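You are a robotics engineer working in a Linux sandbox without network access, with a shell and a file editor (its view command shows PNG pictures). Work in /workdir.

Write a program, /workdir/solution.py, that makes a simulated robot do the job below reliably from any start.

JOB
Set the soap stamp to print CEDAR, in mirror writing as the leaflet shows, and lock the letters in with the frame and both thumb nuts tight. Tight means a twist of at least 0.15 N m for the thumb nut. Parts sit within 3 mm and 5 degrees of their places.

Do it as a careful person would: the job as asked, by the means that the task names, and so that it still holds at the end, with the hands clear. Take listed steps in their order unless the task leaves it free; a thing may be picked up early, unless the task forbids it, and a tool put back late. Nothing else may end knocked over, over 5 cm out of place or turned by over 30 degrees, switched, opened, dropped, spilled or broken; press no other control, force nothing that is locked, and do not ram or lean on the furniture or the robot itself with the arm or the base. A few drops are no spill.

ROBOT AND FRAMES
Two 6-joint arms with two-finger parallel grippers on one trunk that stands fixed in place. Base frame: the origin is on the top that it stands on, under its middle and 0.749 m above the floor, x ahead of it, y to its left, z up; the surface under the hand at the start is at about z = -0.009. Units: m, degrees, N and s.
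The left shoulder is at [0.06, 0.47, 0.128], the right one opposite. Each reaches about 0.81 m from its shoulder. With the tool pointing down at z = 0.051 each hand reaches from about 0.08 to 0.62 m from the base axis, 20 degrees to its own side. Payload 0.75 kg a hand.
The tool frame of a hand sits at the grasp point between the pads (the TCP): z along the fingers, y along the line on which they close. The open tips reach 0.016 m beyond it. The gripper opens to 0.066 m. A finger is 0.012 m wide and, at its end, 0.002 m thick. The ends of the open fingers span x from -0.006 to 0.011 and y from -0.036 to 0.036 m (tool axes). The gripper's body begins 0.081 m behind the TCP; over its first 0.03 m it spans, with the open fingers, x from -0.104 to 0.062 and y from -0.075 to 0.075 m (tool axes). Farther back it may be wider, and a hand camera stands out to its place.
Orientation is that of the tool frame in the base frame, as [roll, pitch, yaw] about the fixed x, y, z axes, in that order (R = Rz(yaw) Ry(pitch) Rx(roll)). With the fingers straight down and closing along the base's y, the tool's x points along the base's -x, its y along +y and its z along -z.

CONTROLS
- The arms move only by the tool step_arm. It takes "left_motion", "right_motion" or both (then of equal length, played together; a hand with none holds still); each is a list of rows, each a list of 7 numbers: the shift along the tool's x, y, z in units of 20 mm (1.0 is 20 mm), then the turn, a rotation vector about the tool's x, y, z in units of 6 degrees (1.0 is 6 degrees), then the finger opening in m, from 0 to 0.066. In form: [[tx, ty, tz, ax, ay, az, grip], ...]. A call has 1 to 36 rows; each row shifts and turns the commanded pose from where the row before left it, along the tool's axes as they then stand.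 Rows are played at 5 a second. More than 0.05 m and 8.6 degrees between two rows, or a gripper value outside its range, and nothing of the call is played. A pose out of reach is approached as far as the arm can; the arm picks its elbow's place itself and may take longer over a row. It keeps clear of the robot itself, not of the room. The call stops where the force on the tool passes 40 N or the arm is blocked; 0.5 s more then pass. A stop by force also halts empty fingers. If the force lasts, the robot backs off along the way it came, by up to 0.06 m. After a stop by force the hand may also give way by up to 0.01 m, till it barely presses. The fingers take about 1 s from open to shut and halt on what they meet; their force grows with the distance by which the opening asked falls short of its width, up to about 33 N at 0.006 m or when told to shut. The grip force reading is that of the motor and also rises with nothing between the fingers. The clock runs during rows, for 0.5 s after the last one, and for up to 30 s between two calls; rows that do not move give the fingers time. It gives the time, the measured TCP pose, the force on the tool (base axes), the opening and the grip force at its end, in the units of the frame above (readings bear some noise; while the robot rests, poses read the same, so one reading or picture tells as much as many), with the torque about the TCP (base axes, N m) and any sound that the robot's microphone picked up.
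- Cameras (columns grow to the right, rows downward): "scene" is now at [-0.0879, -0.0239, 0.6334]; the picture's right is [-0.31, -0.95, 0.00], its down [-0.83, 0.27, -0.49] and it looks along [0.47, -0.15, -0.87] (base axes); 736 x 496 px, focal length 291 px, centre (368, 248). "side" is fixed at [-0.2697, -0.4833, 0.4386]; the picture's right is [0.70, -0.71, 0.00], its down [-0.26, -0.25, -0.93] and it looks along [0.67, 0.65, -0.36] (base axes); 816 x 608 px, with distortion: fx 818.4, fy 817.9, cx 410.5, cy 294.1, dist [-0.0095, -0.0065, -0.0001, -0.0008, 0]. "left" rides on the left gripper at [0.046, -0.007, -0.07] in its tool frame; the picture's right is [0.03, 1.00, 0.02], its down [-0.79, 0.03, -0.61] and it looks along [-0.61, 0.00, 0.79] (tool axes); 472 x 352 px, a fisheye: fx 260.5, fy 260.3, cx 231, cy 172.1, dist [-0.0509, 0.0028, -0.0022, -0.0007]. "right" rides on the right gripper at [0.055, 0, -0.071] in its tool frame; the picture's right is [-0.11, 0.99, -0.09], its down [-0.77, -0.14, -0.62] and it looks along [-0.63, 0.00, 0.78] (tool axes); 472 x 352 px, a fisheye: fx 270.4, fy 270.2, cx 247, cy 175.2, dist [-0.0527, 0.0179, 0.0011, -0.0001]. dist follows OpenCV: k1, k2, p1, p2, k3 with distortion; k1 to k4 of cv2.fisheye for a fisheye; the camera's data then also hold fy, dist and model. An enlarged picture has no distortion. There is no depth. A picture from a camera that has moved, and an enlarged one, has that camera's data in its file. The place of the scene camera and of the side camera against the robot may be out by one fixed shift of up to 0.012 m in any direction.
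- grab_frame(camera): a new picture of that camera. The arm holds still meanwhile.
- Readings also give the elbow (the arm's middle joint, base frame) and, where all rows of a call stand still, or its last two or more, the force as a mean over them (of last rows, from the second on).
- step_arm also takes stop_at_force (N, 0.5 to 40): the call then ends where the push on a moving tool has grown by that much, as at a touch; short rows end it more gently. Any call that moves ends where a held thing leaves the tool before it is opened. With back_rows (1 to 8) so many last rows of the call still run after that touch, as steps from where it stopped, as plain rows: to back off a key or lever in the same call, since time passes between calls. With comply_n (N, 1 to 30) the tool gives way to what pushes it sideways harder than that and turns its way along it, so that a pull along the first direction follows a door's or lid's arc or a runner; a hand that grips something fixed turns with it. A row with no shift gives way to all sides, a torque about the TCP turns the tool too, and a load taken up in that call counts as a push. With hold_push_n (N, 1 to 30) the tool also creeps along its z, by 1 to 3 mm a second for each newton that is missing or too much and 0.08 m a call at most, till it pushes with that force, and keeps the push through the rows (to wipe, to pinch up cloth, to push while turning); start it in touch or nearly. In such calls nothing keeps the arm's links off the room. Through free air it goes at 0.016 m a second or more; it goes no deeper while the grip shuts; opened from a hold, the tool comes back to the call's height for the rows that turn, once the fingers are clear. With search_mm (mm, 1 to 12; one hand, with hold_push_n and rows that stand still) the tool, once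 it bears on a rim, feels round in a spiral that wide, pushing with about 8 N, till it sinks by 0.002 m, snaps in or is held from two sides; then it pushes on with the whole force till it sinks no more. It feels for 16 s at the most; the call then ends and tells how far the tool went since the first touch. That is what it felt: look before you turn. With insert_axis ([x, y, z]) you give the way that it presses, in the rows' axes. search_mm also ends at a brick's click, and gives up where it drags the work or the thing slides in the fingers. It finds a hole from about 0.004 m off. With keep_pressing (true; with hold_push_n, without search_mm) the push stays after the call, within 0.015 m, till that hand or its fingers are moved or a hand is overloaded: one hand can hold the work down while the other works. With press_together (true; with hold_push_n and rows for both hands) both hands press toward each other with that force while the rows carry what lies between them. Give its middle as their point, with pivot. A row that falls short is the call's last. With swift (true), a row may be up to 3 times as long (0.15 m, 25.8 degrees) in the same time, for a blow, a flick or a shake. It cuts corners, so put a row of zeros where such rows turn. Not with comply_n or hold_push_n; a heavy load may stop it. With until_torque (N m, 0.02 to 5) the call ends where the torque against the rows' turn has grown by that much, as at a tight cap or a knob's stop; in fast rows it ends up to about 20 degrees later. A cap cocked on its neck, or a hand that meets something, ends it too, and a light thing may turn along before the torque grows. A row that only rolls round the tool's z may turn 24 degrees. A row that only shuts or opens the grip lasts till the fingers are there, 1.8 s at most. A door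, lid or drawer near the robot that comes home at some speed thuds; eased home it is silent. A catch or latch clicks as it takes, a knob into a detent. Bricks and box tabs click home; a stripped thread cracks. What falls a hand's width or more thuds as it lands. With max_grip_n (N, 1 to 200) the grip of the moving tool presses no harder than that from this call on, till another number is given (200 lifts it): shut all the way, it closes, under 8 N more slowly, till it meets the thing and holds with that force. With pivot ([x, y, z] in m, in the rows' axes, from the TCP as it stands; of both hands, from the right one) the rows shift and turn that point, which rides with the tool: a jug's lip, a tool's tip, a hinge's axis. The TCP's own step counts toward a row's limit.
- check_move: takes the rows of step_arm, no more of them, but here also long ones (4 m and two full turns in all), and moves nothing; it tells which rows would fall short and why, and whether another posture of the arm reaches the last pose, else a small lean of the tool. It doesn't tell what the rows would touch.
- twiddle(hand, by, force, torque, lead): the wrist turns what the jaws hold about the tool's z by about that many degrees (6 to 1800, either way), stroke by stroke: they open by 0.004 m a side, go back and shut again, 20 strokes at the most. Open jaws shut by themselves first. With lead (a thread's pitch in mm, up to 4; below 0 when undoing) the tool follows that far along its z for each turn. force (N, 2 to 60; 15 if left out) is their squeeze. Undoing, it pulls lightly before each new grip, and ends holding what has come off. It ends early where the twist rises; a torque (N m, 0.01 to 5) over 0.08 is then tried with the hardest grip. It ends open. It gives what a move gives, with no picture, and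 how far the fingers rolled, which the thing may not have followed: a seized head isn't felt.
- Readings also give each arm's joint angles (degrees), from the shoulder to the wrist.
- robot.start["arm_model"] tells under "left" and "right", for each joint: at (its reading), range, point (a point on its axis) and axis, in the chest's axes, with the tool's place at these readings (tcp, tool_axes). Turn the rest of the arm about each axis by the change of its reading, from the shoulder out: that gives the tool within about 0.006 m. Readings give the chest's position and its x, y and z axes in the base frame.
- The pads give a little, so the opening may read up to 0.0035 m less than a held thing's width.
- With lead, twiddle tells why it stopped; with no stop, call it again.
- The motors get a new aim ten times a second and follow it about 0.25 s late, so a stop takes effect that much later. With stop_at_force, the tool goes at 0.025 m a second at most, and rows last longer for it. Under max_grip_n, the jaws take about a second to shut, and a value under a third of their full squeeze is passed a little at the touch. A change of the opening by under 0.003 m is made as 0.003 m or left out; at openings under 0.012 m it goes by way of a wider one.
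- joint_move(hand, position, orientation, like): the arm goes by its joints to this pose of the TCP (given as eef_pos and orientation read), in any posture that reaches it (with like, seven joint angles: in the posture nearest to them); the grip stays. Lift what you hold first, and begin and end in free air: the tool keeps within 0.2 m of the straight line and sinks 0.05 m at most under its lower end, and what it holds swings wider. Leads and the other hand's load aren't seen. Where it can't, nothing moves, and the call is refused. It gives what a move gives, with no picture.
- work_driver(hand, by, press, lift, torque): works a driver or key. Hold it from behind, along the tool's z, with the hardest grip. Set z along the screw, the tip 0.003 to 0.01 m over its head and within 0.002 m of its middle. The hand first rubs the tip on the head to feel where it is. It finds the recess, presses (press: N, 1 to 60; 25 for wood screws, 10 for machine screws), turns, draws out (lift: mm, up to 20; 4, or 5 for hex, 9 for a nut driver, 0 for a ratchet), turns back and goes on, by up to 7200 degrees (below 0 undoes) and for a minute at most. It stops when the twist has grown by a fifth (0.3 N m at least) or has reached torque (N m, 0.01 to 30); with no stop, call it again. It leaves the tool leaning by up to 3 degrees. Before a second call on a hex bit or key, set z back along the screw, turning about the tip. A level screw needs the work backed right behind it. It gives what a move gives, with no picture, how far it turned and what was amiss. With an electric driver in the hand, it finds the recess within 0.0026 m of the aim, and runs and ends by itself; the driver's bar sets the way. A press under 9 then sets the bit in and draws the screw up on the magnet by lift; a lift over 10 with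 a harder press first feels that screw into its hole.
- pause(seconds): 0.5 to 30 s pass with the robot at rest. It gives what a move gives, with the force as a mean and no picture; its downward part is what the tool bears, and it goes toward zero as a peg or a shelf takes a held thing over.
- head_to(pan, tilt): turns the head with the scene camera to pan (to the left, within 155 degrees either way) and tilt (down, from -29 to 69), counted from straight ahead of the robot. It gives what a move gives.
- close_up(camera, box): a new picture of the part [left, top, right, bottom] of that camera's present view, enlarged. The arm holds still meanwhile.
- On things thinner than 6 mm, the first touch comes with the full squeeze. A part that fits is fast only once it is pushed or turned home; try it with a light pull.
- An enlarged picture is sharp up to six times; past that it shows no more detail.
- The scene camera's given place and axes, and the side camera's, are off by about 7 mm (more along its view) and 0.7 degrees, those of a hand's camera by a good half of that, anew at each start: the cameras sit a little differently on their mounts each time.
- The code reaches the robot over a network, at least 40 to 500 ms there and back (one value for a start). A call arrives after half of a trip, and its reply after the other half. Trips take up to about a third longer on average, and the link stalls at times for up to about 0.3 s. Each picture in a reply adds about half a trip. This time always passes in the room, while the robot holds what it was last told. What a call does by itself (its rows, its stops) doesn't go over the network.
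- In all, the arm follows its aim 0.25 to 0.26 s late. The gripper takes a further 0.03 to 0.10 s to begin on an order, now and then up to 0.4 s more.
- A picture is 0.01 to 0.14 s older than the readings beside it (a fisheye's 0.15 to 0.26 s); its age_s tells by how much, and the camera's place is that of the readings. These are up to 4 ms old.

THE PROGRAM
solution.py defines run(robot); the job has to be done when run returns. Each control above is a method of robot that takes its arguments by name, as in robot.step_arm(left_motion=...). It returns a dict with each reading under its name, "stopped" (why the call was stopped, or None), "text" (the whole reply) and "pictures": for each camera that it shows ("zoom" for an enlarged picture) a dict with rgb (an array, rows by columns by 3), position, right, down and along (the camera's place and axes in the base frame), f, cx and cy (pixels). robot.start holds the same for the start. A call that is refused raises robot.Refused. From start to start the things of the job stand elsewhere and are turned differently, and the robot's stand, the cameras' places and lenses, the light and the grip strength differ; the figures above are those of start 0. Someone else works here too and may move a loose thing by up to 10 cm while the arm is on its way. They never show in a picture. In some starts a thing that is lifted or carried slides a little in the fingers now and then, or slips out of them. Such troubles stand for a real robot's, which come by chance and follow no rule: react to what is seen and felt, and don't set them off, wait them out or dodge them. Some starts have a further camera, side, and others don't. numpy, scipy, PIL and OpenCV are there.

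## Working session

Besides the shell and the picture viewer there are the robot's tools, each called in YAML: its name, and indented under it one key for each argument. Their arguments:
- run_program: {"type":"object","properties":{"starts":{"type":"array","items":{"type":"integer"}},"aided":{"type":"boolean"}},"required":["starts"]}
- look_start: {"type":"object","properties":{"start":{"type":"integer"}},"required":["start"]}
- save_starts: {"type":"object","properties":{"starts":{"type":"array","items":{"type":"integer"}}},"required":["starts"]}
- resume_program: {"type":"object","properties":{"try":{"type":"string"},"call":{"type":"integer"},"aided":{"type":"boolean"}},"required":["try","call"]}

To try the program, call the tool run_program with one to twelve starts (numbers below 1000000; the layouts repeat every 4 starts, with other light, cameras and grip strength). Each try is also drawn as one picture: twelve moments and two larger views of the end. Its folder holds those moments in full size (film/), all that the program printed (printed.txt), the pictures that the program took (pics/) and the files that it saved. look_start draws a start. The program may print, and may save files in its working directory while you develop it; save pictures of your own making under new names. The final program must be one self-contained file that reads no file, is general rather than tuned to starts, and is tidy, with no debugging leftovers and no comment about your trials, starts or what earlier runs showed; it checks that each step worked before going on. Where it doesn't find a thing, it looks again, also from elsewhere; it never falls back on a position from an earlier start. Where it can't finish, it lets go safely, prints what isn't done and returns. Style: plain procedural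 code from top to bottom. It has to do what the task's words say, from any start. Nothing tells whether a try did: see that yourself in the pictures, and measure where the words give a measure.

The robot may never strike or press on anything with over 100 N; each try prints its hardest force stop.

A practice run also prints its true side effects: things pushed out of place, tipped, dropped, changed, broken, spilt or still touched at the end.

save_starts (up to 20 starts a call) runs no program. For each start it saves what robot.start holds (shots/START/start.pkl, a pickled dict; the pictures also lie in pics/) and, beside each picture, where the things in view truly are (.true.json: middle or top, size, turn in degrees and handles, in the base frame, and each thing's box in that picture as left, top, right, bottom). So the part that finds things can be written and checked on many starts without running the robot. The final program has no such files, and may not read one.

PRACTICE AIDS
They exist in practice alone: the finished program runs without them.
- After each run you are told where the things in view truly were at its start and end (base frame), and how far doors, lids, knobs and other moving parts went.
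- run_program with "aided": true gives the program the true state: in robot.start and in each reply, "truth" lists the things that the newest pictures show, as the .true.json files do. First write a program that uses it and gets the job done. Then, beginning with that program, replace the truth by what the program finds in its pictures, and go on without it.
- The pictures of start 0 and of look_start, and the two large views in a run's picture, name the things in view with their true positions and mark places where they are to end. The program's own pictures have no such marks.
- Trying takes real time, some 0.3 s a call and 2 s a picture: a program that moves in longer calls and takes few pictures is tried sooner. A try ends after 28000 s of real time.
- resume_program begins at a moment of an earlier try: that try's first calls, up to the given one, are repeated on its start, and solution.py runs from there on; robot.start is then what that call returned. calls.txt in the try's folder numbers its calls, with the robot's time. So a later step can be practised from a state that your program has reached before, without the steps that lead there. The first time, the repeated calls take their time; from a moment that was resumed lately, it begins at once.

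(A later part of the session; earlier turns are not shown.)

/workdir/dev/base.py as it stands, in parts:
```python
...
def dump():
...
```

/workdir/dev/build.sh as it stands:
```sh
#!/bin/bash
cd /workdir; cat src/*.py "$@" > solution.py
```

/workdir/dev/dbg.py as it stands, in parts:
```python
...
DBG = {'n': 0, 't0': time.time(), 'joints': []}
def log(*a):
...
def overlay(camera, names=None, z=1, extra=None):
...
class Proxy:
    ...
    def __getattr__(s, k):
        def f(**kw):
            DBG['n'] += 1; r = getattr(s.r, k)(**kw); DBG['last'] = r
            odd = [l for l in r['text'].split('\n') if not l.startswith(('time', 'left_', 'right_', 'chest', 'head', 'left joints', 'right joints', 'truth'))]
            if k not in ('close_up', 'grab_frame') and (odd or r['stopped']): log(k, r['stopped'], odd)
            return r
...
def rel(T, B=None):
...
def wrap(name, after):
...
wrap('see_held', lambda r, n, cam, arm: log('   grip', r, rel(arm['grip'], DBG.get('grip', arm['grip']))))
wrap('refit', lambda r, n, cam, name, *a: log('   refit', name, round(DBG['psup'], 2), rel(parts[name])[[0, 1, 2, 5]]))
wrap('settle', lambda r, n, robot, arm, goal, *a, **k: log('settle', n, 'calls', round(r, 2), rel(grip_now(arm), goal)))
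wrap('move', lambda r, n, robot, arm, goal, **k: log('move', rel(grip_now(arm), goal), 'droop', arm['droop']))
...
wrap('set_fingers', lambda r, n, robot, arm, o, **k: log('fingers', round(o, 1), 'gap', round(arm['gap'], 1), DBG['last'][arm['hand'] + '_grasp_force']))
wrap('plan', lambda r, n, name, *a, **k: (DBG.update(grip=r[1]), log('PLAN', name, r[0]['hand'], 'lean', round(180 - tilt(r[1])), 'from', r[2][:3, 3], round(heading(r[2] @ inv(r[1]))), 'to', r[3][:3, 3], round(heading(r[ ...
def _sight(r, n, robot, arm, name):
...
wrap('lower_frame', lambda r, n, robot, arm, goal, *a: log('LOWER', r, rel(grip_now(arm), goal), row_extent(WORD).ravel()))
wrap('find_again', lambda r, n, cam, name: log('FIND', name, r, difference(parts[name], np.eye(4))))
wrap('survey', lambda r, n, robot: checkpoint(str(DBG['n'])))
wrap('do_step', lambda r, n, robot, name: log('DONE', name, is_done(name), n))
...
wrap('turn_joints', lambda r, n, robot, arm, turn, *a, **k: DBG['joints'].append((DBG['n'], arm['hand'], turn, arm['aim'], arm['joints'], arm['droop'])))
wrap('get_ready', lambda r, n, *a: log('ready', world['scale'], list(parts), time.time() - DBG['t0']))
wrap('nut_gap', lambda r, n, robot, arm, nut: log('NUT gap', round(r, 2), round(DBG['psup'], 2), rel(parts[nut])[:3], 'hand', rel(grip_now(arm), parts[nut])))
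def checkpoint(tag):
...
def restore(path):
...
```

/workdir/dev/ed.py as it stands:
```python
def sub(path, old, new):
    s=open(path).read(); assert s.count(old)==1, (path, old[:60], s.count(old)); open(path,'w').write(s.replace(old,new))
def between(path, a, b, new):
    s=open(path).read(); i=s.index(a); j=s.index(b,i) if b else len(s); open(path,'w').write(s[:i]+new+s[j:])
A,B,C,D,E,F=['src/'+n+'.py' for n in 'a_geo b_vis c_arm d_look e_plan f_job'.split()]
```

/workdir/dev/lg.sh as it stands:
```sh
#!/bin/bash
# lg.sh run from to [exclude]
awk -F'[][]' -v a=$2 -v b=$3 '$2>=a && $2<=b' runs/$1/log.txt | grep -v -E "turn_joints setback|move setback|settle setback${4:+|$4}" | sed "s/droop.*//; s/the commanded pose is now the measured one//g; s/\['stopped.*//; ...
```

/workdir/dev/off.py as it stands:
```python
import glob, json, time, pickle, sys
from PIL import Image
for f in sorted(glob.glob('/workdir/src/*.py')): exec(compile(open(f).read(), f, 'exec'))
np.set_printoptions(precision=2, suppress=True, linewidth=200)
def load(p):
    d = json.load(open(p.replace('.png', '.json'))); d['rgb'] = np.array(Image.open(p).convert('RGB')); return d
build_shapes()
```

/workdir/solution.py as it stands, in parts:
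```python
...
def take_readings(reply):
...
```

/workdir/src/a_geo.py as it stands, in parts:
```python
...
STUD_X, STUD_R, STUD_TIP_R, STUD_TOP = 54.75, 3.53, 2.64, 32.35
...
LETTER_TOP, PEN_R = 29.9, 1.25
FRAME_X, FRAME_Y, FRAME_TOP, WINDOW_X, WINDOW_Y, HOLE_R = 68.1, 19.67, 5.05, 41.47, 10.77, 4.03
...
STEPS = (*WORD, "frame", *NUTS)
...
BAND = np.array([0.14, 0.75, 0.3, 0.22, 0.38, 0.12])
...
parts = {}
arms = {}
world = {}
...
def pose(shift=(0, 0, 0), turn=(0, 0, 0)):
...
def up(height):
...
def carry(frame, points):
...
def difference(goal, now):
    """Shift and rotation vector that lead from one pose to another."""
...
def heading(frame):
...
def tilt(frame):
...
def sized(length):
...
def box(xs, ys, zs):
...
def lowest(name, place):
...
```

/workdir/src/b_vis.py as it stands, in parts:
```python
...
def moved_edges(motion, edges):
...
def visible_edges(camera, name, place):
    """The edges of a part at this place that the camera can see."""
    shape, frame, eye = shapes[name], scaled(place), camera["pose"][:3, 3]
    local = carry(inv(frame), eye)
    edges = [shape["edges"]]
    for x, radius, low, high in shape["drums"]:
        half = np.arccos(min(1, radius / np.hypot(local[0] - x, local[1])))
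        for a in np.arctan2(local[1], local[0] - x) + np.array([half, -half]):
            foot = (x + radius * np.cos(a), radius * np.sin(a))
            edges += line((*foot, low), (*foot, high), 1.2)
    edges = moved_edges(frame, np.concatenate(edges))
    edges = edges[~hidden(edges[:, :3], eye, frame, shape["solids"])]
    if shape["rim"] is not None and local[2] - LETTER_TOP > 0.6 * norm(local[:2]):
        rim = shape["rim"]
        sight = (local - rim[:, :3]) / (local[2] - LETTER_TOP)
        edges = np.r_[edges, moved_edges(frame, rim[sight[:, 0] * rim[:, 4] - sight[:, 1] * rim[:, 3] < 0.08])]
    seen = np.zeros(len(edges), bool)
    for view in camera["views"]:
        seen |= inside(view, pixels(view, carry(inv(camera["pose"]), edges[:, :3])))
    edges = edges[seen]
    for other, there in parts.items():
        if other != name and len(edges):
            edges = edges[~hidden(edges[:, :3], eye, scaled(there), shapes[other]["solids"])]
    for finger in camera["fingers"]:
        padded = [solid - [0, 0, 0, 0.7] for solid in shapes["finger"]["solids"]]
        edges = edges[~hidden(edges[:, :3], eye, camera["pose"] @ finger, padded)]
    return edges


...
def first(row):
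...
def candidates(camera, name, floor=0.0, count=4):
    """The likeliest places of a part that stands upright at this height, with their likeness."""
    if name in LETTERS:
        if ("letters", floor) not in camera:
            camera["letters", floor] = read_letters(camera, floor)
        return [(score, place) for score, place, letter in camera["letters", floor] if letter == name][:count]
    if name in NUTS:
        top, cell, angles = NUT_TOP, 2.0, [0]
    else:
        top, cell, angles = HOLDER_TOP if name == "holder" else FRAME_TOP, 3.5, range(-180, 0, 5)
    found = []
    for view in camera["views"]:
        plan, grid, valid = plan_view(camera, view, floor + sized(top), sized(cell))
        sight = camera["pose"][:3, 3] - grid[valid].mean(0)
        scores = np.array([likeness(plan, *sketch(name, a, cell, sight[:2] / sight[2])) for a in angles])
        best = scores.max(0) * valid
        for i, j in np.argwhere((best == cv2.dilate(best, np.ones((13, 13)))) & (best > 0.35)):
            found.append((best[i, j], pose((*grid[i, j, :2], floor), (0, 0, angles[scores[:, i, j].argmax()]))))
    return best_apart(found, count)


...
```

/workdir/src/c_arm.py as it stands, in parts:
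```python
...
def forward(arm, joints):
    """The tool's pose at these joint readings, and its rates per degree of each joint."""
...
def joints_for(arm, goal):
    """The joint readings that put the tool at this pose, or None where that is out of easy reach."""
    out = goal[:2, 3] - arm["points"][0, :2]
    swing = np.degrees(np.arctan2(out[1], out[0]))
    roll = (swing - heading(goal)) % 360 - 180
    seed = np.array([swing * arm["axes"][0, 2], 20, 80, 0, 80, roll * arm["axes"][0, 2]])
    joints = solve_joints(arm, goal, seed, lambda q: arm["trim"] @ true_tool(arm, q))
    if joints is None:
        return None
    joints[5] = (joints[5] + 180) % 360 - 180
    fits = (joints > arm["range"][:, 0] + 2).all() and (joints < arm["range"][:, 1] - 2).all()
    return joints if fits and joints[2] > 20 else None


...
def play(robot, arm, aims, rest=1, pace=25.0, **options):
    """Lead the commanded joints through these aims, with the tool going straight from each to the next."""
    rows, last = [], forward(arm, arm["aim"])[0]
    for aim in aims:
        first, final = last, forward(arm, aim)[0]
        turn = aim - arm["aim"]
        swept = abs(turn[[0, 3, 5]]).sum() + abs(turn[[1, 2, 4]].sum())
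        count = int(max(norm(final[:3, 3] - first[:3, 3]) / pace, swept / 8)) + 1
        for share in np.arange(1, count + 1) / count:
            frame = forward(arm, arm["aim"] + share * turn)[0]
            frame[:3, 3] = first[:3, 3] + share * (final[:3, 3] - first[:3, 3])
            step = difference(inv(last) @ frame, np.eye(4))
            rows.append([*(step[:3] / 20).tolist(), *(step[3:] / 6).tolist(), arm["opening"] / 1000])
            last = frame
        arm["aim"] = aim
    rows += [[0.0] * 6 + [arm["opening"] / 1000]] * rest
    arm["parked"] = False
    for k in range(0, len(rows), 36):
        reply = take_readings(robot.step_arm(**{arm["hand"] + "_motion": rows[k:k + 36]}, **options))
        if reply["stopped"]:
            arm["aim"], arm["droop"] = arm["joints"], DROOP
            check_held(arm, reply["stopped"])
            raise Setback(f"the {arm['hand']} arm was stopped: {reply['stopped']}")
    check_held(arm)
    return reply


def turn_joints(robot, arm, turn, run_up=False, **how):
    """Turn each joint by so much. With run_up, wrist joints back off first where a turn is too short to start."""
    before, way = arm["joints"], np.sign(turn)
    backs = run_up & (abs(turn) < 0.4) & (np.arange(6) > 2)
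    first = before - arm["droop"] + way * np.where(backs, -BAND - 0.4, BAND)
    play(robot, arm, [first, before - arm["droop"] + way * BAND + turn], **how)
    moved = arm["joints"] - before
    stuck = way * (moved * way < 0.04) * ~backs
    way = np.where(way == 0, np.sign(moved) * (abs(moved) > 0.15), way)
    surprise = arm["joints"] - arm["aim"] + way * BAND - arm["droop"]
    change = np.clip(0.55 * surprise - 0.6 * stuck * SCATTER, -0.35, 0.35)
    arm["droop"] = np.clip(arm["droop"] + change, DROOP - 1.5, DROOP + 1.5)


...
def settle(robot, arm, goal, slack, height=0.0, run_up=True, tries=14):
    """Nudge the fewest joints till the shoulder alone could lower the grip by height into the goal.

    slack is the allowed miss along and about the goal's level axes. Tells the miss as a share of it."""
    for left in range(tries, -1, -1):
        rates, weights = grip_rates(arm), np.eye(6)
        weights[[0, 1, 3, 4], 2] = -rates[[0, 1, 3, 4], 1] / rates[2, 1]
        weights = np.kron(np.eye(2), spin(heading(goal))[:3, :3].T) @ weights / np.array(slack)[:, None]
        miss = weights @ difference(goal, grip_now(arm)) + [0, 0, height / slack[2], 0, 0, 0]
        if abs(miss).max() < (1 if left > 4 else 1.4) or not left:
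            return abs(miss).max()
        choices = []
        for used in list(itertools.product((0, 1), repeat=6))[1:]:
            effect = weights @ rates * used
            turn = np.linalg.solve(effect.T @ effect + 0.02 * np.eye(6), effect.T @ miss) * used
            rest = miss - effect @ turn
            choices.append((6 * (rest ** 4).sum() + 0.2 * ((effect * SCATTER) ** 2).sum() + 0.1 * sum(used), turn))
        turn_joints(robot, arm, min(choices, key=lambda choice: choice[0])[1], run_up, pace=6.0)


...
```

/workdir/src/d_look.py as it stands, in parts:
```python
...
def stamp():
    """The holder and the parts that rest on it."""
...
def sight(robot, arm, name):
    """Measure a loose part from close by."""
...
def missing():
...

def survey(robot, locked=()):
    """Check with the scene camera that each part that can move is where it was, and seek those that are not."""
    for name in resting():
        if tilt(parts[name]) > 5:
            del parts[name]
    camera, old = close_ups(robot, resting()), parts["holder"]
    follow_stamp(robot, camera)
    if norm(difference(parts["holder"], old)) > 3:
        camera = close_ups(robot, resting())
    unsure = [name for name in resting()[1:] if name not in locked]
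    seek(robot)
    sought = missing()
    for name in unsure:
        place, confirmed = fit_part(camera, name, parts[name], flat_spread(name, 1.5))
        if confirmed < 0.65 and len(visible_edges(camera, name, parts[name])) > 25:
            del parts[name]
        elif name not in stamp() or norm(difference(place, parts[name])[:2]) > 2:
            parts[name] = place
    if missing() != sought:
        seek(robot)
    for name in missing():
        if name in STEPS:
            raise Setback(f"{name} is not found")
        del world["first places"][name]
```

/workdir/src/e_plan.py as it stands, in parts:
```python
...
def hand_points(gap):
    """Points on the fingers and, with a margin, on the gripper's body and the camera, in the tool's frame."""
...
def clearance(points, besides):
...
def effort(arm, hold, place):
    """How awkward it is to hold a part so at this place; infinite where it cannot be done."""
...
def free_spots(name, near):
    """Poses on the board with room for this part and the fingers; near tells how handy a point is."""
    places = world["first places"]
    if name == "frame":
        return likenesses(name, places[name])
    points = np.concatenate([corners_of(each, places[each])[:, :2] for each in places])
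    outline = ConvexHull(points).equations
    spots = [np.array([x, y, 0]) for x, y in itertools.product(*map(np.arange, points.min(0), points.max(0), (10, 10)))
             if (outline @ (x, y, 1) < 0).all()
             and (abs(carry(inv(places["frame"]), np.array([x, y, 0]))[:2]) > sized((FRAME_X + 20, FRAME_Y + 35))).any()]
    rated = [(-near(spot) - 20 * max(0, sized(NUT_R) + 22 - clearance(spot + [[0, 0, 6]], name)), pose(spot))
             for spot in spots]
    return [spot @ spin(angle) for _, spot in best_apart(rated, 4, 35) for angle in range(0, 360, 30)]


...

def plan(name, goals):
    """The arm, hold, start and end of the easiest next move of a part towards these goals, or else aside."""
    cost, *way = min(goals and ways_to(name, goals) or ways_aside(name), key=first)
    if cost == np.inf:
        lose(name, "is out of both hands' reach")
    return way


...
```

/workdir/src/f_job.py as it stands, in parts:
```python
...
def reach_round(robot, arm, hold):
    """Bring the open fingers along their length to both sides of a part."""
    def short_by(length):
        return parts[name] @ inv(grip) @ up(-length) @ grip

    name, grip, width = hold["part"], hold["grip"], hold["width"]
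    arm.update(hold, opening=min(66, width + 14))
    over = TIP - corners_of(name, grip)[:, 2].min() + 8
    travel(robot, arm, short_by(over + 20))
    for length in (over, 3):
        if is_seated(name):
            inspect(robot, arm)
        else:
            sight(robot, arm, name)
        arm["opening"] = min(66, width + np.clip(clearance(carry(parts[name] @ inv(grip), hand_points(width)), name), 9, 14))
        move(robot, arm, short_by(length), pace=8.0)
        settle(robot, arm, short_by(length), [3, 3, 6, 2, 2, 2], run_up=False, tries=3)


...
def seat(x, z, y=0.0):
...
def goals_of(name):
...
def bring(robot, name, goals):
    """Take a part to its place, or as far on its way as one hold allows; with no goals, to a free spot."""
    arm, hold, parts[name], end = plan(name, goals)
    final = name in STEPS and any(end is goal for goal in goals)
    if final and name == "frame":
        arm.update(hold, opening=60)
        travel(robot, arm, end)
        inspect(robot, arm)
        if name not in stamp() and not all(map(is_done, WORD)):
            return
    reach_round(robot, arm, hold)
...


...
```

```bash
cd /workdir && python3 - <<'EOF'
exec(open('dev/ed.py').read())
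import re
sub(C, '''        first, final = last, forward(arm, aim)[0]''', '''        start, final = last, forward(arm, aim)[0]''')
sub(C, '''norm(final[:3, 3] - first[:3, 3]) / pace''', '''norm(final[:3, 3] - start[:3, 3]) / pace''')
sub(C, '''first[:3, 3] + share * (final[:3, 3] - first[:3, 3])''', '''start[:3, 3] + share * (final[:3, 3] - start[:3, 3])''')
sub(C, '''    first = before - arm["droop"] + way * np.where(backs, -BAND - 0.4, BAND)
    play(robot, arm, [first, ''', '''    wind_up = before - arm["droop"] + way * np.where(backs, -BAND - 0.4, BAND)
    play(robot, arm, [wind_up, ''')
sub(C, 'min(choices, key=lambda choice: choice[0])', 'min(choices, key=first)')
sub(C, '''    roll = (swing - heading(goal)) % 360 - 180
    seed = np.array([swing * arm["axes"][0, 2], 20, 80, 0, 80, roll * arm["axes"][0, 2]])''', '''    wrist = (swing - heading(goal)) % 360 - 180
    seed = np.array([swing * arm["axes"][0, 2], 20, 80, 0, 80, wrist * arm["axes"][0, 2]])''')
sub(B, '''        sight = (local - rim[:, :3]) / (local[2] - LETTER_TOP)
        edges = np.r_[edges, moved_edges(frame, rim[sight[:, 0] * rim[:, 4] - sight[:, 1] * rim[:, 3] < 0.08])]''', '''        rays = (local - rim[:, :3]) / (local[2] - LETTER_TOP)
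        edges = np.r_[edges, moved_edges(frame, rim[rays[:, 0] * rim[:, 4] - rays[:, 1] * rim[:, 3] < 0.08])]''')
sub(B, '''        sight = camera["pose"][:3, 3] - grid[valid].mean(0)''', '''        ray = camera["pose"][:3, 3] - grid[valid].mean(0)''')
sub(B, 'sight[:2] / sight[2]', 'ray[:2] / ray[2]')
sub(E, 'def plan(name, goals)', 'def plan_move(name, goals)')
sub(F, '= plan(name, goals)', '= plan_move(name, goals)')
sub(D, 'def survey(robot, locked=()):', 'def survey(robot, fixed):')
sub(D, 'if name not in locked]', 'if name not in fixed]')
sub(E, '''    spots = [np.array([x, y, 0]) for x, y in itertools.product(*map(np.arange, points.min(0), points.max(0), (10, 10)))
             if (outline @ (x, y, 1) < 0).all()
             and (abs(carry(inv(places["frame"]), np.array([x, y, 0]))[:2]) > sized((FRAME_X + 20, FRAME_Y + 35))).any()]
''', '''    spots = box(*map(np.arange, points.min(0), points.max(0), (10, 10)), (0,))[0]
    off_sticks = (abs(carry(inv(places["frame"]), spots)[:, :2]) > sized((FRAME_X + 20, FRAME_Y + 35))).any(1)
    spots = spots[off_sticks & ((spots + (0, 0, 1)) @ outline.T < 0).all(1)]
''')
sub(F, '''        arm["opening"] = min(66, width + np.clip(clearance(carry(parts[name] @ inv(grip), hand_points(width)), name), 9, 14))
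''', '''        room = clearance(carry(parts[name] @ inv(grip), hand_points(width)), name)
        arm["opening"] = min(66, width + np.clip(room, 9, 14))
''')
s = open('dev/dbg.py').read()
s = s.replace("""wrap('plan', lambda r, n, name, *a, **k: (DBG.update(grip=r[1]), log('PLAN', name, r[0]['hand'], 'lean', round(180 - tilt(r[1])), 'from', r[2][:3, 3], round(heading(r[2] @ inv(r[1]))), 'to', r[3][:3, 3], round(heading(r[3] @ inv(r[1]))))))""",
"""def _plan(r, n, name, goals):
    g = r[1]['grip']; DBG.update(grip=g)
    log('PLAN', name, r[0]['hand'], 'goals', len(goals), 'w', round(float(r[1]['width']), 1), *[x for tag, p in (('from', r[2]), ('to', r[3])) for x in (tag, p[:3, 3], 'tilt', round(tilt(p)), 'head', round(heading(p @ inv(g))), 'lean', round(180 - tilt(p @ inv(g))))])
wrap('plan_move', _plan)
wrap('plan_in_place', lambda r, n, name, *a: (DBG.update(grip=r[1]['grip']), log('INPLACE', name, r[0]['hand'], 'head', round(heading(r[2] @ inv(r[1]['grip']))))))""")
s = s.replace("""wrap('find_again', lambda r, n, cam, name: log('FIND', name, r, difference(parts[name], np.eye(4))))
wrap('survey', lambda r, n, robot: checkpoint(str(DBG['n'])))""",
"""wrap('discover', lambda r, n, cam, name, *a: log('   discover', name, round(float(r[0]), 2)) if 'first places' in world else DBG.setdefault('merits', []).append(round(float(r[0]), 2)))
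wrap('find_upright', lambda r, n, cam, name: log('UPRIGHT', name, difference(parts[name], np.eye(4)) if name in parts else None))
wrap('colour_patches', lambda r, n, cam, name: log('PATCHES', name, [(round(float(a), 2), b[:3, 3].round()) for a, b in r[:4]]))
def slim(c): return dict(pose=c['pose'], fingers=c['fingers'], views=[dict(rgb=v['rgb'], f=v['f'], cx=v['centre'][0] + .5, cy=v['centre'][1] + .5) for v in c['views']])
_identify = identify_stray
def identify_stray(cameras, name, middle):
    pickle.dump(([slim(c) for c in cameras], name, middle, dict(parts), world), open(f"stray_{DBG['n']}.pkl", 'wb'))
    before, t = set(parts), time.time()
    r = _identify(cameras, name, middle)
    new = list(set(parts) - before)
    log('STRAY', name, r, new, [(parts[k][:3, 3], parts[k][2, :3], round(lowest(k, parts[k]), 1)) for k in new], 'supports', DBG['sides'][-4:], round(time.time() - t))
    for k, c in enumerate(cameras): cv2.imwrite(f"v{DBG['n']:04d}_{k}.jpg", overlay(c, new, z=1.5)[0])
    return r
wrap('fit_from_sides', lambda r, n, *a: DBG.setdefault('sides', []).append(round(float(r[0]), 2)))
wrap('fit_stamp', lambda r, n, *a: log('   stamp', round(r[0], 2), rel(r[1])[[0, 1, 5]]))
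wrap('holds_fast', lambda r, n, robot, arm: log('HOLDS', r, DBG['last'].get(arm['hand'] + '_contact_force')))
wrap('inspect', lambda r, n, robot, arm: log('inspect', {k: rel(parts[k])[[0, 1, 5]].round(1).tolist() for k in stamp()[1:]}))
wrap('seek', lambda r, n, robot: n and log('SEEK', n, 'missing', missing()))
wrap('survey', lambda r, n, robot, *a: checkpoint(str(DBG['n'])))""")
s = s.replace("""wrap('refit', lambda r, n, cam, name, *a: log('   refit', name, round(DBG['psup'], 2), rel(parts[name])[[0, 1, 2, 5]]))\n""", """wrap('refit', lambda r, n, cam, name, *a: DBG['psup'] < 0.75 and log('   refit', name, round(DBG['psup'], 2), rel(parts[name])[[0, 1, 2, 5]]))\n""")
s = s.replace("lambda r, n, robot, arm, nut: log('NUT gap'", "lambda r, n, robot, arm, nut, *a: log('NUT gap'")
s = s.replace("""log('ready', world['scale'], list(parts), time.time() - DBG['t0'])""", """log('ready', world['scale'], list(parts), DBG.get('merits'), round(time.time() - DBG['t0']))""")
s = s.replace("'left joints', 'right joints', 'truth'))]", "'left joints', 'right joints', 'truth', 'stops so far'))]")
open('dev/dbg.py','w').write(s)
EOF
grep -h "stops so far" runs/021_start8/log.txt | head -2; python3 dev/lint.py | grep -v "unused local"; dev/build.sh dev/dbg.py && python3 -c "import solution" && echo ok
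```

```text
unused globals set()
1852 lines
ok
```

```bash
cd /workdir && grep -h -i "so far" runs/021_start1*/log.txt | head -3 | cut -c1-300; cat > dev/t2.py <<'EOF'
exec(open('/workdir/dev/off.py').read())
def show(tag, name, goals):
    t = time.time()
    try: arm, hold, s, e = plan_move(name, goals)
    except Setback as x: print(tag, x); return
    g = hold['grip']
    print(tag, name, arm['hand'], 'w', round(float(hold['width'])), *[x for p in (s, e) for x in ('|', p[:3, 3].round(), 'tilt', round(tilt(p)), 'head', round(heading(p @ inv(g))), 'lean', round(180 - tilt(p @ inv(g))), 'eff', round(effort(arm, hold, p), 1))], 'final' if any(e is x for x in goals) else '', round(time.time() - t, 1), 's')
    return e
def setup(path):
    p, a, w, n = pickle.load(open(path, 'rb')); arms.update(a); world.update(w); world['tight'] = []
    for a in arms.values(): a['held'] = None; a['trim'] = np.eye(4)
    return p
def reset(p, shift=(0, 0, 0)):
    parts.clear(); parts.update({k: pose(shift) @ v for k, v in p.items()}); world['first places'] = dict(parts)
    world["far edge"] = max(place[0, 3] for place in parts.values()) + 110
if __name__ == '__main__':
  p = setup('runs/021_start8/state_31.pkl')
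  for shift in ((0, 0, 0), (-20, 110, 0), (30, -130, 0)):
    reset(p, shift)
    for name in STEPS: show(shift, name, goals_of(name))
EOF
python3 dev/t2.py
```

```text
[366] step_arm stopped in row 3 (left hand): the force on the tool passed its limit at 40 N (the readings are from after the stop); the commanded pose is now the measured one ['stops so far: 1, the hardest at 40 N', 'stopped in row 3 (left hand): the force on the tool passed its limit at 40 N (the r
[367] step_arm None ['stops so far: 1, the hardest at 40 N']
[368] step_arm None ['stops so far: 1, the hardest at 40 N']
(0, 0, 0) C right w 23 | [ 314. -135.    0.] tilt 0 head 163 lean 0 eff 0.5 | [257. -10.  13.] tilt 0 head -106 lean 0 eff 0.2 final 0.3 s
(0, 0, 0) E left w 23 | [353. 210.   0.] tilt 0 head -96 lean 0 eff 0.5 | [262.   8.  13.] tilt 0 head 74 lean 0 eff 0.2 final 0.3 s
(0, 0, 0) D right w 23 | [ 244. -172.    0.] tilt 0 head 78 lean 0 eff 0.5 | [267.  26.  13.] tilt 0 head -106 lean 0 eff 1.1 final 0.3 s
(0, 0, 0) A right w 23 | [ 253. -119.    0.] tilt 0 head 120 lean 0 eff 0.6 | [273.  44.  13.] tilt 0 head -106 lean 0 eff 1.7 final 0.3 s
(0, 0, 0) R left w 23 | [294. 156.   0.] tilt 0 head 124 lean 0 eff 0.2 | [278.  62.  13.] tilt 0 head 74 lean 0 eff 0.1 final 0.3 s
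(0, 0, 0) frame left w 45 | [361.   3.   7.] tilt 0 head 91 lean 0 eff 1.4 | [267.  26.  24.] tilt 0 head 74 lean 0 eff 4.8 final 0.3 s
(0, 0, 0) nut 1 left w 28 | [399. 152.   0.] tilt 0 head 40 lean 0 eff 0.1 | [285.  87.  37.] tilt 0 head 101 lean 0 eff 0.1 final 1.5 s
(0, 0, 0) nut 2 right w 28 | [ 345. -157.    0.] tilt 0 head -60 lean 0 eff 0.1 | [249. -35.  37.] tilt 0 head -79 lean 0 eff 0.1 final 1.5 s
(-20, 110, 0) C left w 23 | [294. -25.   0.] tilt 0 head -17 lean 0 eff 1.2 | [237. 100.  13.] tilt 0 head 74 lean 0 eff 0.0 final 0.3 s
(-20, 110, 0) E left w 23 | [333. 320.   0.] tilt 0 head -96 lean 0 eff 0.4 | [242. 118.  13.] tilt 0 head 74 lean 0 eff 0.1 final 0.3 s
(-20, 110, 0) D left w 23 | [224. -62.   0.] tilt 0 head -102 lean 0 eff 1.9 | [247. 136.  13.] tilt 0 head 74 lean 0 eff 0.1 final 0.3 s
(-20, 110, 0) A left w 23 | [233.  -9.   0.] tilt 0 head 120 lean 0 eff 0.5 | [253. 154.  13.] tilt 0 head -106 lean 0 eff 0.5 final 0.3 s
(-20, 110, 0) R left w 23 | [274. 266.   0.] tilt 0 head 124 lean 0 eff 0.2 | [258. 172.  13.] tilt 0 head 74 lean 0 eff 0.1 final 0.3 s
(-20, 110, 0) frame left w 45 | [341. 113.   7.] tilt 0 head 91 lean 0 eff 0.1 | [247. 136.  24.] tilt 0 head 74 lean 0 eff 4.8 final 0.3 s
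(-20, 110, 0) nut 1 left w 28 | [379. 262.   0.] tilt 0 head 40 lean 0 eff 0.1 | [265. 197.  37.] tilt 0 head 101 lean 0 eff 0.1 final 1.6 s
(-20, 110, 0) nut 2 right w 28 | [325. -47.   0.] tilt 0 head -60 lean 0 eff 0.1 | [229.  75.  37.] tilt 0 head -79 lean 0 eff 1.9 final 1.3 s
(30, -130, 0) C right w 23 | [ 344. -265.    0.] tilt 0 head -17 lean 0 eff 0.1 | [ 287. -140.   13.] tilt 0 head 74 lean 0 eff 0.5 final 0.3 s
(30, -130, 0) E left w 23 | [383.  80.   0.] tilt 0 head 84 lean 12 eff 1.3 | [377. -14.   0.] tilt 0 head 120 lean 12 eff 2.3  4.6 s
(30, -130, 0) D right w 23 | [ 274. -302.    0.] tilt 0 head 78 lean 0 eff 0.4 | [ 297. -104.   13.] tilt 0 head -106 lean 0 eff 0.1 final 0.4 s
(30, -130, 0) A right w 23 | [ 283. -249.    0.] tilt 0 head -60 lean 0 eff 0.1 | [303. -86.  13.] tilt 0 head 74 lean 0 eff 0.5 final 0.3 s
(30, -130, 0) R right w 23 | [324.  26.   0.] tilt 0 head -56 lean 0 eff 1.8 | [308. -68.  13.] tilt 0 head -106 lean 0 eff 0.1 final 0.3 s
(30, -130, 0) frame right w 45 | [ 391. -127.    7.] tilt 0 head -89 lean 0 eff 0.1 | [ 297. -104.   24.] tilt 0 head -106 lean 0 eff 4.9 final 0.3 s
(30, -130, 0) nut 1 left w 28 | [429.  22.   0.] tilt 0 head 140 lean 12 eff 2.2 | [377. -14.   0.] tilt 0 head 90 lean 12 eff 2.2  7.6 s
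(30, -130, 0) nut 2 right w 28 | [ 375. -287.    0.] tilt 0 head -60 lean 0 eff 0.1 | [ 279. -165.   37.] tilt 0 head -79 lean 0 eff 0.1 final 1.6 s
```

```bash
cd /workdir && cat > dev/t3.py <<'EOF'
__name__ = 'x'
exec(open('/workdir/dev/t2.py').read())
p = setup('runs/021_start8/state_31.pkl')
def lie(name, xy, head, turn, z=0):
    P = pose((*xy, 0), (0, 0, head)) @ pose(turn=turn); parts[name] = up(z - lowest(name, P)) @ P
for turn in ((0, 90, 0), (100, 0, 0), (180, 0, 0)):
    for xy, head in (((300, 120), 0), ((300, 120), 170), ((310, -80), 80), ((310, -80), -100)):
        reset(p); lie('R', xy, head, turn)
        for k in range(3):
            e = show((turn, xy, head), 'R', [])
            if e is None or tilt(e) < 35: break
            parts['R'] = e
reset(p); lie('nut 1', (330, 120), 30, (90, 0, 0)); show('edge', 'nut 1', goals_of('nut 1'))
reset(p); parts['nut 1'] = seat(STUD_X, STUD_TOP - 3) @ pose(turn=(30, 0, 0)); show('tipped', 'nut 1', goals_of('nut 1'))
reset(p); lie('frame', (350, 10), 80, (0, 0, 0)); show('flat', 'frame', goals_of('frame'))
reset(p); lie('frame', (320, 10), -106, (20, 0, 0)); show('leaning', 'frame', goals_of('frame'))
reset(p); lie('frame', (320, 10), -106, (-40, 0, 0)); show('leaning', 'frame', goals_of('frame'))
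reset(p); lie('frame', (320, 10), -10, (0, 10, 0)); show('leaning', 'frame', goals_of('frame'))
EOF
python3 dev/t3.py
```

```text
((0, 90, 0), (300, 120), 0) R left w 23 | [300. 120.   9.] tilt 90 head 180 lean 5 eff 4.5 | [267. 186.   9.] tilt 90 head 30 lean 5 eff 0.6  9.6 s
((0, 90, 0), (300, 120), 0) R left w 23 | [267. 186.   9.] tilt 90 head 30 lean 35 eff 3.5 | [227. -84.   2.] tilt 15 head 90 lean 40 eff 4.1  5.0 s
((0, 90, 0), (300, 120), 170) R left w 23 | [300. 120.   9.] tilt 90 head 170 lean 35 eff 26.9 | [267. 186.   2.] tilt 15 head 30 lean 40 eff 4.0  8.6 s
((0, 90, 0), (310, -80), 80) R left w 23 | [310. -80.   9.] tilt 90 head 80 lean 35 eff 7.8 | [277. 146.   2.] tilt 15 head 30 lean 40 eff 4.0  7.9 s
((0, 90, 0), (310, -80), -100) R right w 23 | [310. -80.   9.] tilt 90 head -100 lean 5 eff 0.6 | [ 367. -114.    9.] tilt 90 head -30 lean 5 eff 0.6  9.9 s
((0, 90, 0), (310, -80), -100) R right w 23 | [ 367. -114.    9.] tilt 90 head -30 lean 35 eff 3.7 | [227. -84.   2.] tilt 15 head -30 lean 40 eff 4.0  8.0 s
((100, 0, 0), (300, 120), 0) R left w 18 | [300. 120.  17.] tilt 100 head 90 lean 25 eff 16.5 | [267. 186.  17.] tilt 100 head 30 lean 25 eff 2.6  9.8 s
((100, 0, 0), (300, 120), 0) R left w 18 | [267. 186.  17.] tilt 100 head -150 lean 35 eff 4.1 | [277. 146.   7.] tilt 25 head 30 lean 40 eff 4.0  5.0 s
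((100, 0, 0), (300, 120), 170) R left w 18 | [300. 120.  17.] tilt 100 head 80 lean 5 eff 1.0 | [277. 146.  17.] tilt 100 head 0 lean 5 eff 0.6  9.5 s
((100, 0, 0), (300, 120), 170) R left w 18 | [277. 146.  17.] tilt 100 head 0 lean 35 eff 3.7 | [277. 146.   7.] tilt 25 head 30 lean 40 eff 4.0  5.9 s
((100, 0, 0), (310, -80), 80) R right w 18 | [310. -80.  17.] tilt 100 head 170 lean 5 eff 2.4 | [227. -84.  17.] tilt 100 head -30 lean 5 eff 0.5  8.1 s
((100, 0, 0), (310, -80), 80) R left w 18 | [227. -84.  17.] tilt 100 head 150 lean 35 eff 4.0 | [277. 146.   7.] tilt 25 head 30 lean 40 eff 4.0  4.2 s
((100, 0, 0), (310, -80), -100) R right w 18 | [310. -80.  17.] tilt 100 head -10 lean 5 eff 0.6 | [227. -84.  17.] tilt 100 head -30 lean 5 eff 0.5  6.0 s
((100, 0, 0), (310, -80), -100) R left w 18 | [227. -84.  17.] tilt 100 head 150 lean 35 eff 4.0 | [277. 146.   7.] tilt 25 head 30 lean 40 eff 4.0  4.0 s
((180, 0, 0), (300, 120), 0) R left w 18 | [300. 120.  35.] tilt 180 head 90 lean 15 eff 1.6 | [277. 146.  27.] tilt 125 head 30 lean 40 eff 4.1  5.6 s
((180, 0, 0), (300, 120), 0) R left w 18 | [277. 146.  27.] tilt 125 head -150 lean 0 eff 0.5 | [267. 186.  17.] tilt 100 head 30 lean 25 eff 2.6  9.6 s
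((180, 0, 0), (300, 120), 0) R left w 18 | [267. 186.  17.] tilt 100 head 30 lean 35 eff 3.5 | [227. -84.   7.] tilt 25 head 90 lean 40 eff 4.1  5.1 s
((180, 0, 0), (300, 120), 170) R left w 18 | [300. 120.  35.] tilt 180 head 80 lean 35 eff 4.9 | [277. 146.  19.] tilt 105 head 0 lean 40 eff 4.4  6.5 s
((180, 0, 0), (300, 120), 170) R left w 18 | [277. 146.  19.] tilt 105 head 0 lean 40 eff 4.4 | [277. 146.   7.] tilt 25 head 30 lean 40 eff 4.0  6.8 s
((180, 0, 0), (310, -80), 80) R right w 18 | [310. -80.  35.] tilt 180 head -10 lean 35 eff 3.9 | [297. -84.  19.] tilt 105 head 0 lean 40 eff 4.0  7.9 s
((180, 0, 0), (310, -80), 80) R right w 18 | [297. -84.  19.] tilt 105 head 0 lean 40 eff 4.9 | [227. -84.   7.] tilt 25 head -30 lean 40 eff 4.0  7.2 s
((180, 0, 0), (310, -80), -100) R left w 18 | [310. -80.  35.] tilt 180 head -10 lean 35 eff 4.2 | [277. 146.  19.] tilt 105 head 0 lean 40 eff 4.2  8.1 s
((180, 0, 0), (310, -80), -100) R left w 18 | [277. 146.  19.] tilt 105 head 0 lean 40 eff 4.0 | [227. -84.   7.] tilt 25 head 90 lean 40 eff 4.1  6.2 s
edge nut 1 left w 12 | [330. 120.  14.] tilt 90 head 30 lean 5 eff 0.5 | [227. -84.  10.] tilt 50 head 65 lean 40 eff 3.9  14.8 s
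tipped nut 1 left w 28 | [249. -35.  34.] tilt 30 head 38 lean 30 eff 2.9 | [285.  87.  37.] tilt 0 head 101 lean 0 eff 0.1 final 0.8 s
flat frame left w 45 | [350.  10.   0.] tilt 0 head 80 lean 0 eff 1.1 | [267.  26.  24.] tilt 0 head 74 lean 0 eff 1.6 final 0.2 s
leaning frame left w 10 | [320.  10.   8.] tilt 20 head 76 lean 21 eff 2.1 | [361.   3.   7.] tilt 0 head -89 lean 5 eff 1.5  0.9 s
leaning frame right w 10 | [320.  10.  15.] tilt 40 head 71 lean 40 eff 5.8 | [361.   3.   7.] tilt 0 head 91 lean 5 eff 1.6  0.6 s
leaning frame left w 45 | [320.  10.  14.] tilt 10 head -10 lean 10 eff 2.3 | [267.  26.  24.] tilt 0 head 74 lean 0 eff 4.8 final 0.3 s
```

```bash
cd /workdir && ls runs/021_start8/pics | tail -60 | grep png | tr '\n' ' '; echo; ls runs/021_start9/pics | tail -60 | grep png | tr '\n' ' '; echo; tail -20 runs/021_start8/calls.txt | cut -c1-150; sed -n 244,256p runs/021_start8/calls.txt | cut -c1-150
```

```text
844_zoom.png 846_zoom.png 849_zoom.png 851_zoom.png 853_zoom.png 855_zoom.png 857_zoom.png 858_zoom.png 859_zoom.png 860_zoom.png 861_zoom.png 862_zoom.png 863_zoom.png 864_zoom.png 865_zoom.png 866_zoom.png 867_zoom.png 868_zoom.png 869_zoom.png 870_zoom.png 871_zoom.png 872_zoom.png 874_zoom.png 876_zoom.png 878_zoom.png 881_zoom.png 884_zoom.png 886_zoom.png 888_zoom.png 890_zoom.png 
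483_zoom.png 484_zoom.png 485_zoom.png 486_zoom.png 487_zoom.png 488_zoom.png 489_zoom.png 490_zoom.png 491_zoom.png 492_zoom.png 493_zoom.png 494_zoom.png 495_zoom.png 496_zoom.png 497_zoom.png 498_zoom.png 499_zoom.png 500_zoom.png 501_zoom.png 502_zoom.png 503_zoom.png 504_zoom.png 505_zoom.png 506_zoom.png 507_zoom.png 508_zoom.png 509_zoom.png 510_zoom.png 511_zoom.png 512_zoom.png 
807 1554.4 s close_up
808 1554.7 s close_up
809 1571.1 s step_arm
810 1571.2 s close_up
811 1573.8 s step_arm
812 1573.9 s close_up
813 1578.1 s step_arm
814 1578.2 s close_up
815 1584.0 s step_arm
816 1584.2 s close_up
817 1586.6 s joint_move
818 1596.1 s step_arm
819 1596.3 s close_up
820 1598.9 s step_arm
821 1599.1 s close_up
822 1603.0 s step_arm
823 1603.2 s close_up
824 1609.0 s step_arm
825 1609.2 s close_up
826 1611.5 s joint_move
244 381.0 s step_arm
245 383.6 s step_arm
246 385.1 s step_arm
247 386.7 s step_arm
248 388.6 s joint_move
249 388.8 s close_up
250 389.0 s close_up
251 389.3 s close_up
252 390.4 s close_up
253 390.6 s close_up
254 390.9 s close_up
255 391.1 s close_up
256 396.1 s close_up
```

```bash
cd /workdir && cat > dev/res.sh <<'EOF'
#!/bin/bash
# res.sh state.pkl 'python statements' [extras]
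cd /workdir
cat > /tmp/res.py <<EOT
def set_up_arms(robot):
    restore('/workdir/$1'); take_readings(robot.start)
    world.setdefault("far edge", max(place[0, 3] for place in world["first places"].values()) + 110)
    $2
EOT
shift; shift
dev/build.sh dev/dbg.py /tmp/res.py "$@"
EOF
chmod +x dev/res.sh
cat > dev/stop_after.py <<'EOF'
_ds = do_step
def do_step(robot, name):
    if name == DBG.get('stop'): raise SystemExit
    _ds(robot, name)
_run2 = run
def run(robot):
    try: _run2(robot)
    except SystemExit: pass
EOF
dev/res.sh runs/021_start8/state_234.pkl "del parts['R']; DBG.update(n=0, stop='frame')" dev/stop_after.py; tail -15 solution.py
```

```text
    try: _run(Proxy(robot))
    finally:
        print('calls', DBG['n'], 'real', round(time.time() - DBG['t0']), 'cpu', round(time.process_time()))
def set_up_arms(robot):
    restore('/workdir/runs/021_start8/state_234.pkl'); take_readings(robot.start)
    world.setdefault("far edge", max(place[0, 3] for place in world["first places"].values()) + 110)
    del parts['R']; DBG.update(n=0, stop='frame')
_ds = do_step
def do_step(robot, name):
    if name == DBG.get('stop'): raise SystemExit
    _ds(robot, name)
_run2 = run
def run(robot):
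    try: _run2(robot)
    except SystemExit: pass
```

resume_program:
  try: "021_start8"
  call: 248

```text
start 8: the program ran to its end; ended at 537 s after 97 calls; force stops 0; side effects: none; picture: runs/022_start8/film.png
truly, at the start (base frame, m): stamp type holder middle [0.281, 0.026, 0.019], turned -107.0 degrees; letter r block middle [0.31, 0.158, 0.017], turned -57.0 degrees; letter a block middle [0.265, -0.122, 0.017], turned 119.0 degrees; letter d block middle [0.256, -0.176, 0.017], turned 78.0 degrees; letter e block middle [0.37, 0.213, 0.017], turned 83.0 degrees; letter c block middle [0.327, -0.139, 0.017], turned 162.0 degrees; keeper frame middle [0.377, 0.002, 0.01], turned 91.0 degrees; thumb nut middle [0.417, 0.154, 0.006], turned 110.0 degrees; thumb nut middle [0.359, -0.161, 0.006], turned -36.0 degrees; letter m block middle [0.31, -0.188, 0.017], turned -99.0 degrees; letter t block middle [0.361, 0.155, 0.017], turned -99.0 degrees; soap stamp kit board middle [0.332, 0.015, -0.001], turned -99.0 degrees; letter l block middle [0.304, 0.223, 0.017], turned -98.0 degrees; leaflet middle [0.606, 0.051, 0.124], turned -98.0 degrees
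truly, at the end (base frame, m): stamp type holder middle [0.281, 0.026, 0.019], turned -107.0 degrees; letter r block middle [0.292, 0.062, 0.03], turned -107.0 degrees; letter a block middle [0.287, 0.043, 0.03], turned -107.0 degrees; letter d block middle [0.281, 0.025, 0.03], turned -107.0 degrees; letter e block middle [0.275, 0.007, 0.03], turned -107.0 degrees; letter c block middle [0.27, -0.011, 0.03], turned -107.0 degrees; keeper frame middle [0.377, 0.002, 0.01], turned 91.0 degrees; thumb nut middle [0.417, 0.154, 0.006], turned 110.0 degrees; thumb nut middle [0.359, -0.161, 0.006], turned -36.0 degrees; letter l block middle [0.304, 0.223, 0.017], turned -98.0 degrees; letter m block middle [0.31, -0.188, 0.017], turned -99.0 degrees; letter t block middle [0.361, 0.155, 0.017], turned -99.0 degrees
Setback: R is not where it was
calls 97 real 511 cpu 23
```

```bash
cd /workdir && dev/lg.sh 022_start8 0 100 "move|settle" | cut -c1-230; ls runs/022_start8/*.jpg | tr '\n' ' '
```

```text
[3] stamp 0.95 [-0.01 -0.06 -0.04]
[7] discover R 0.0
[7] UPRIGHT R None
[7] PATCHES R [(0.54, array([274., 140., 15.]))]
[15] STRAY R True ['R'] [(array([272.04, 126.54, 9.31]), array([1. , 0.01, 0.02]), np.float64(0.1))] supports [0.88, 0.87, 0.88, 0.88] 4
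[15] SEEK 12 missing []
[15] CHECKPOINT 15 370
[15] PLAN R left goals 0 w 22.5 from [272.04 126.54 9.31] tilt 89 head -110 lean 34 to [276.65 145.8 2.36] tilt 15 head 30 lean 40
[17] sight R 0.95 [273.58 124.6 12.9 -84.69 -58.99 -83.72]
[19] sight R 0.92 [274.74 124.33 12.03 -84.53 -58.62 -83.79]
[23] fingers 0 gap 22.6 25.0
[28] grip True [-3.09 0.12 -2.64 0.27 1.86 0.53]
[32] sink 3 2.96 [-118.44 -23.52 3.82 4.62 13.27 -43.1 ] [-6.9, 9.0, 15.5]
[33] fingers 32.6 gap 32.8 0.1
[36] DONE R False 21
[41] stamp 0.94 [-0. -0.01 0. ]
[45] discover R 1.73
[45] UPRIGHT R [275.15 147.51 0. 0. 0. 30.38]
[45] SEEK 4 missing []
[45] CHECKPOINT 45 427
[45] PLAN R left goals 1 w 22.5 from [275.15 147.51 0. ] tilt 0 head 30 lean 0 to [277.74 61.75 12.93] tilt 0 head -106 lean 0
[47] sight setback R is not where it was
[47] do_step setback R is not where it was
[52] stamp 0.95 [-0. 0. 0.]
[56] discover R 1.77
[56] UPRIGHT R [309.29 183.51 0. 0. 0. 19.31]
[56] SEEK 4 missing []
[56] CHECKPOINT 56 443
[56] PLAN R left goals 1 w 22.5 from [309.29 183.51 0. ] tilt 0 head -161 lean 0 to [277.74 61.75 12.93] tilt 0 head 74 lean 0
[58] sight R 0.96 [308.75 184.55 2.82 -0.06 -0.02 19.21]
[60] sight R 0.99 [309.63 184.56 1.72 -0. 0.04 19.35]
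[63] fingers 0 gap 22.6 25.2
[68] grip True [ 1.3 -0.05 -1.24 -0.08 -0.1 -0.18]
[68] look holder 0.95 trim [-0.42 -0.77 -1.13 -0.12 0.03 -0.06] held 0.89 [-40.16 -0.09 55.7 -0.24 0.09 -0.24]
[77] grip True [-0.17 0.32 -1. 0.59 2.1 0.15]
[77] look holder 0.92 trim [-1.01 -0.63 -0.64 -0.19 0.04 -0.18] held 0.84 [-41.22 0.85 29.12 0.98 1.94 0.17]
[81] sink 3 -1.2 [-38.85 0.05 17.97 -0.26 0.42 0.41] [-2.6, 5.1, 1.7]
[82] grip True [ 1.09 0.37 -1.05 0.64 0.22 0.32]
[82] look holder 0.88 trim [-1.14 -0.28 -0.67 -0.26 0. -0.31] held 0.82 [-37.88 -0.09 17.93 -0.16 -1.52 0.46]
[87] sink 1 -0.52 [-36.25 0.33 12.42 0.18 -0.42 0.23] [-5.9, 11.4, 1.7]
[88] fingers 32.6 gap 32.8 0.1
[92] look holder 0.83 trim [-0.26 -0.79 -1.79 -0.03 -0. -0.22]
[92] inspect {'C': [37.2, 0.0, -0.1], 'E': [18.9, -0.3, -0.2], 'D': [0.4, 0.2, 0.4], 'A': [-17.7, 0.3, 0.1], 'R': [-36.7, -0.2, -0.3]}
[92] DONE R True 36
[97] stamp 0.91 [0.46 0.01 0.05]
[97] CHECKPOINT 97 511
runs/022_start8/v0015_0.jpg runs/022_start8/v0015_1.jpg runs/022_start8/v0015_2.jpg runs/022_start8/v0015_3.jpg runs/022_start8/v0017.jpg runs/022_start8/v0019.jpg runs/022_start8/v0047.jpg runs/022_start8/v0058.jpg runs/022_start8/v0060.jpg runs/022_start8/v0068.jpg runs/022_start8/v0077.jpg runs/022_start8/v0082.jpg runs/022_start8/v0092.jpg 
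```

View /workdir/runs/022_start8/film.png

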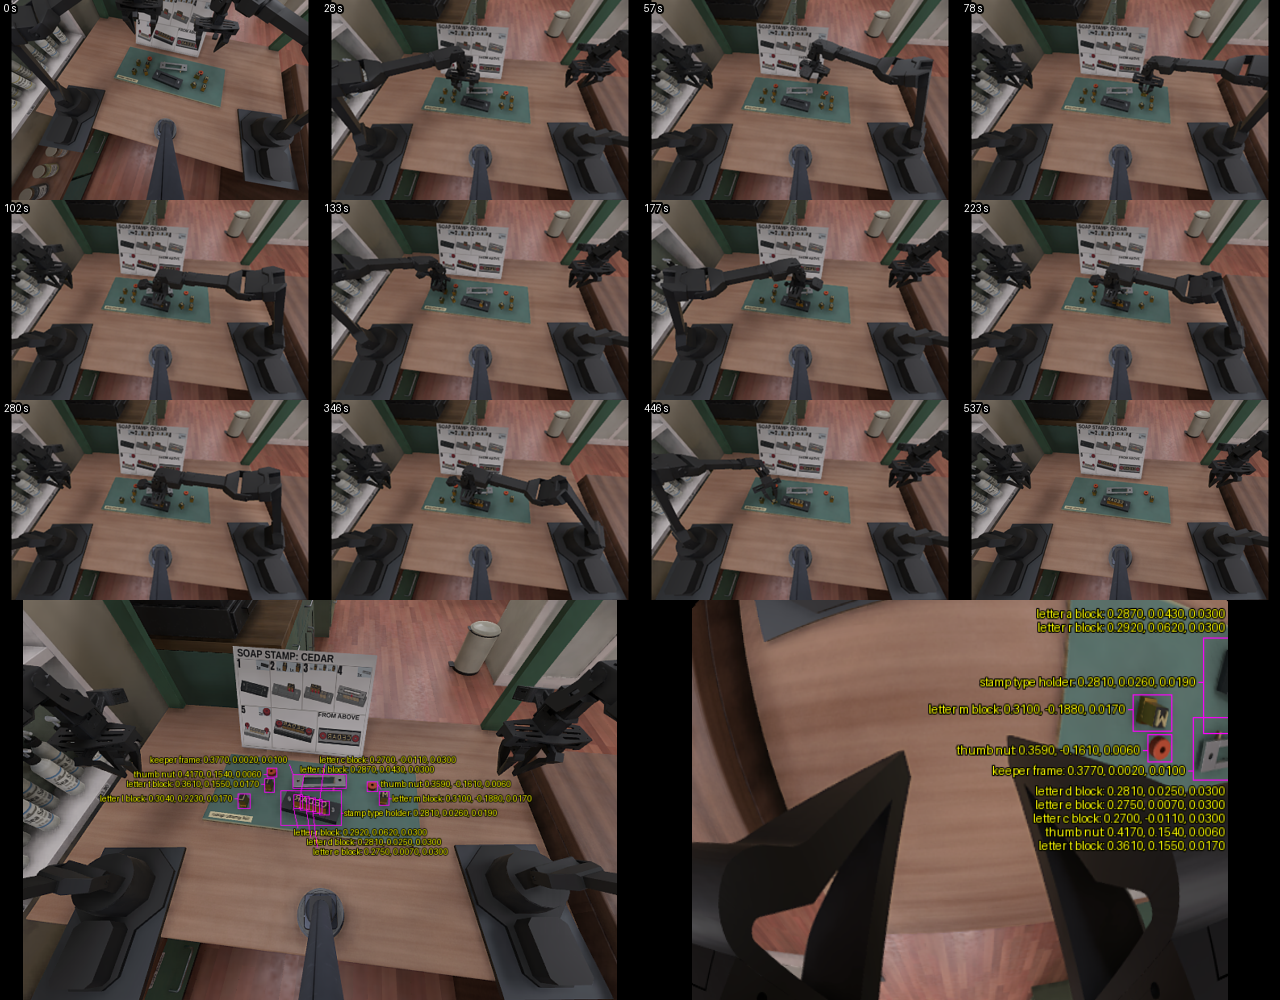

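```bash
cd /workdir && rm -rf src_023 && cp -r src src_023 && dev/build.sh dev/dbg.py
```

```text
(no output)
```

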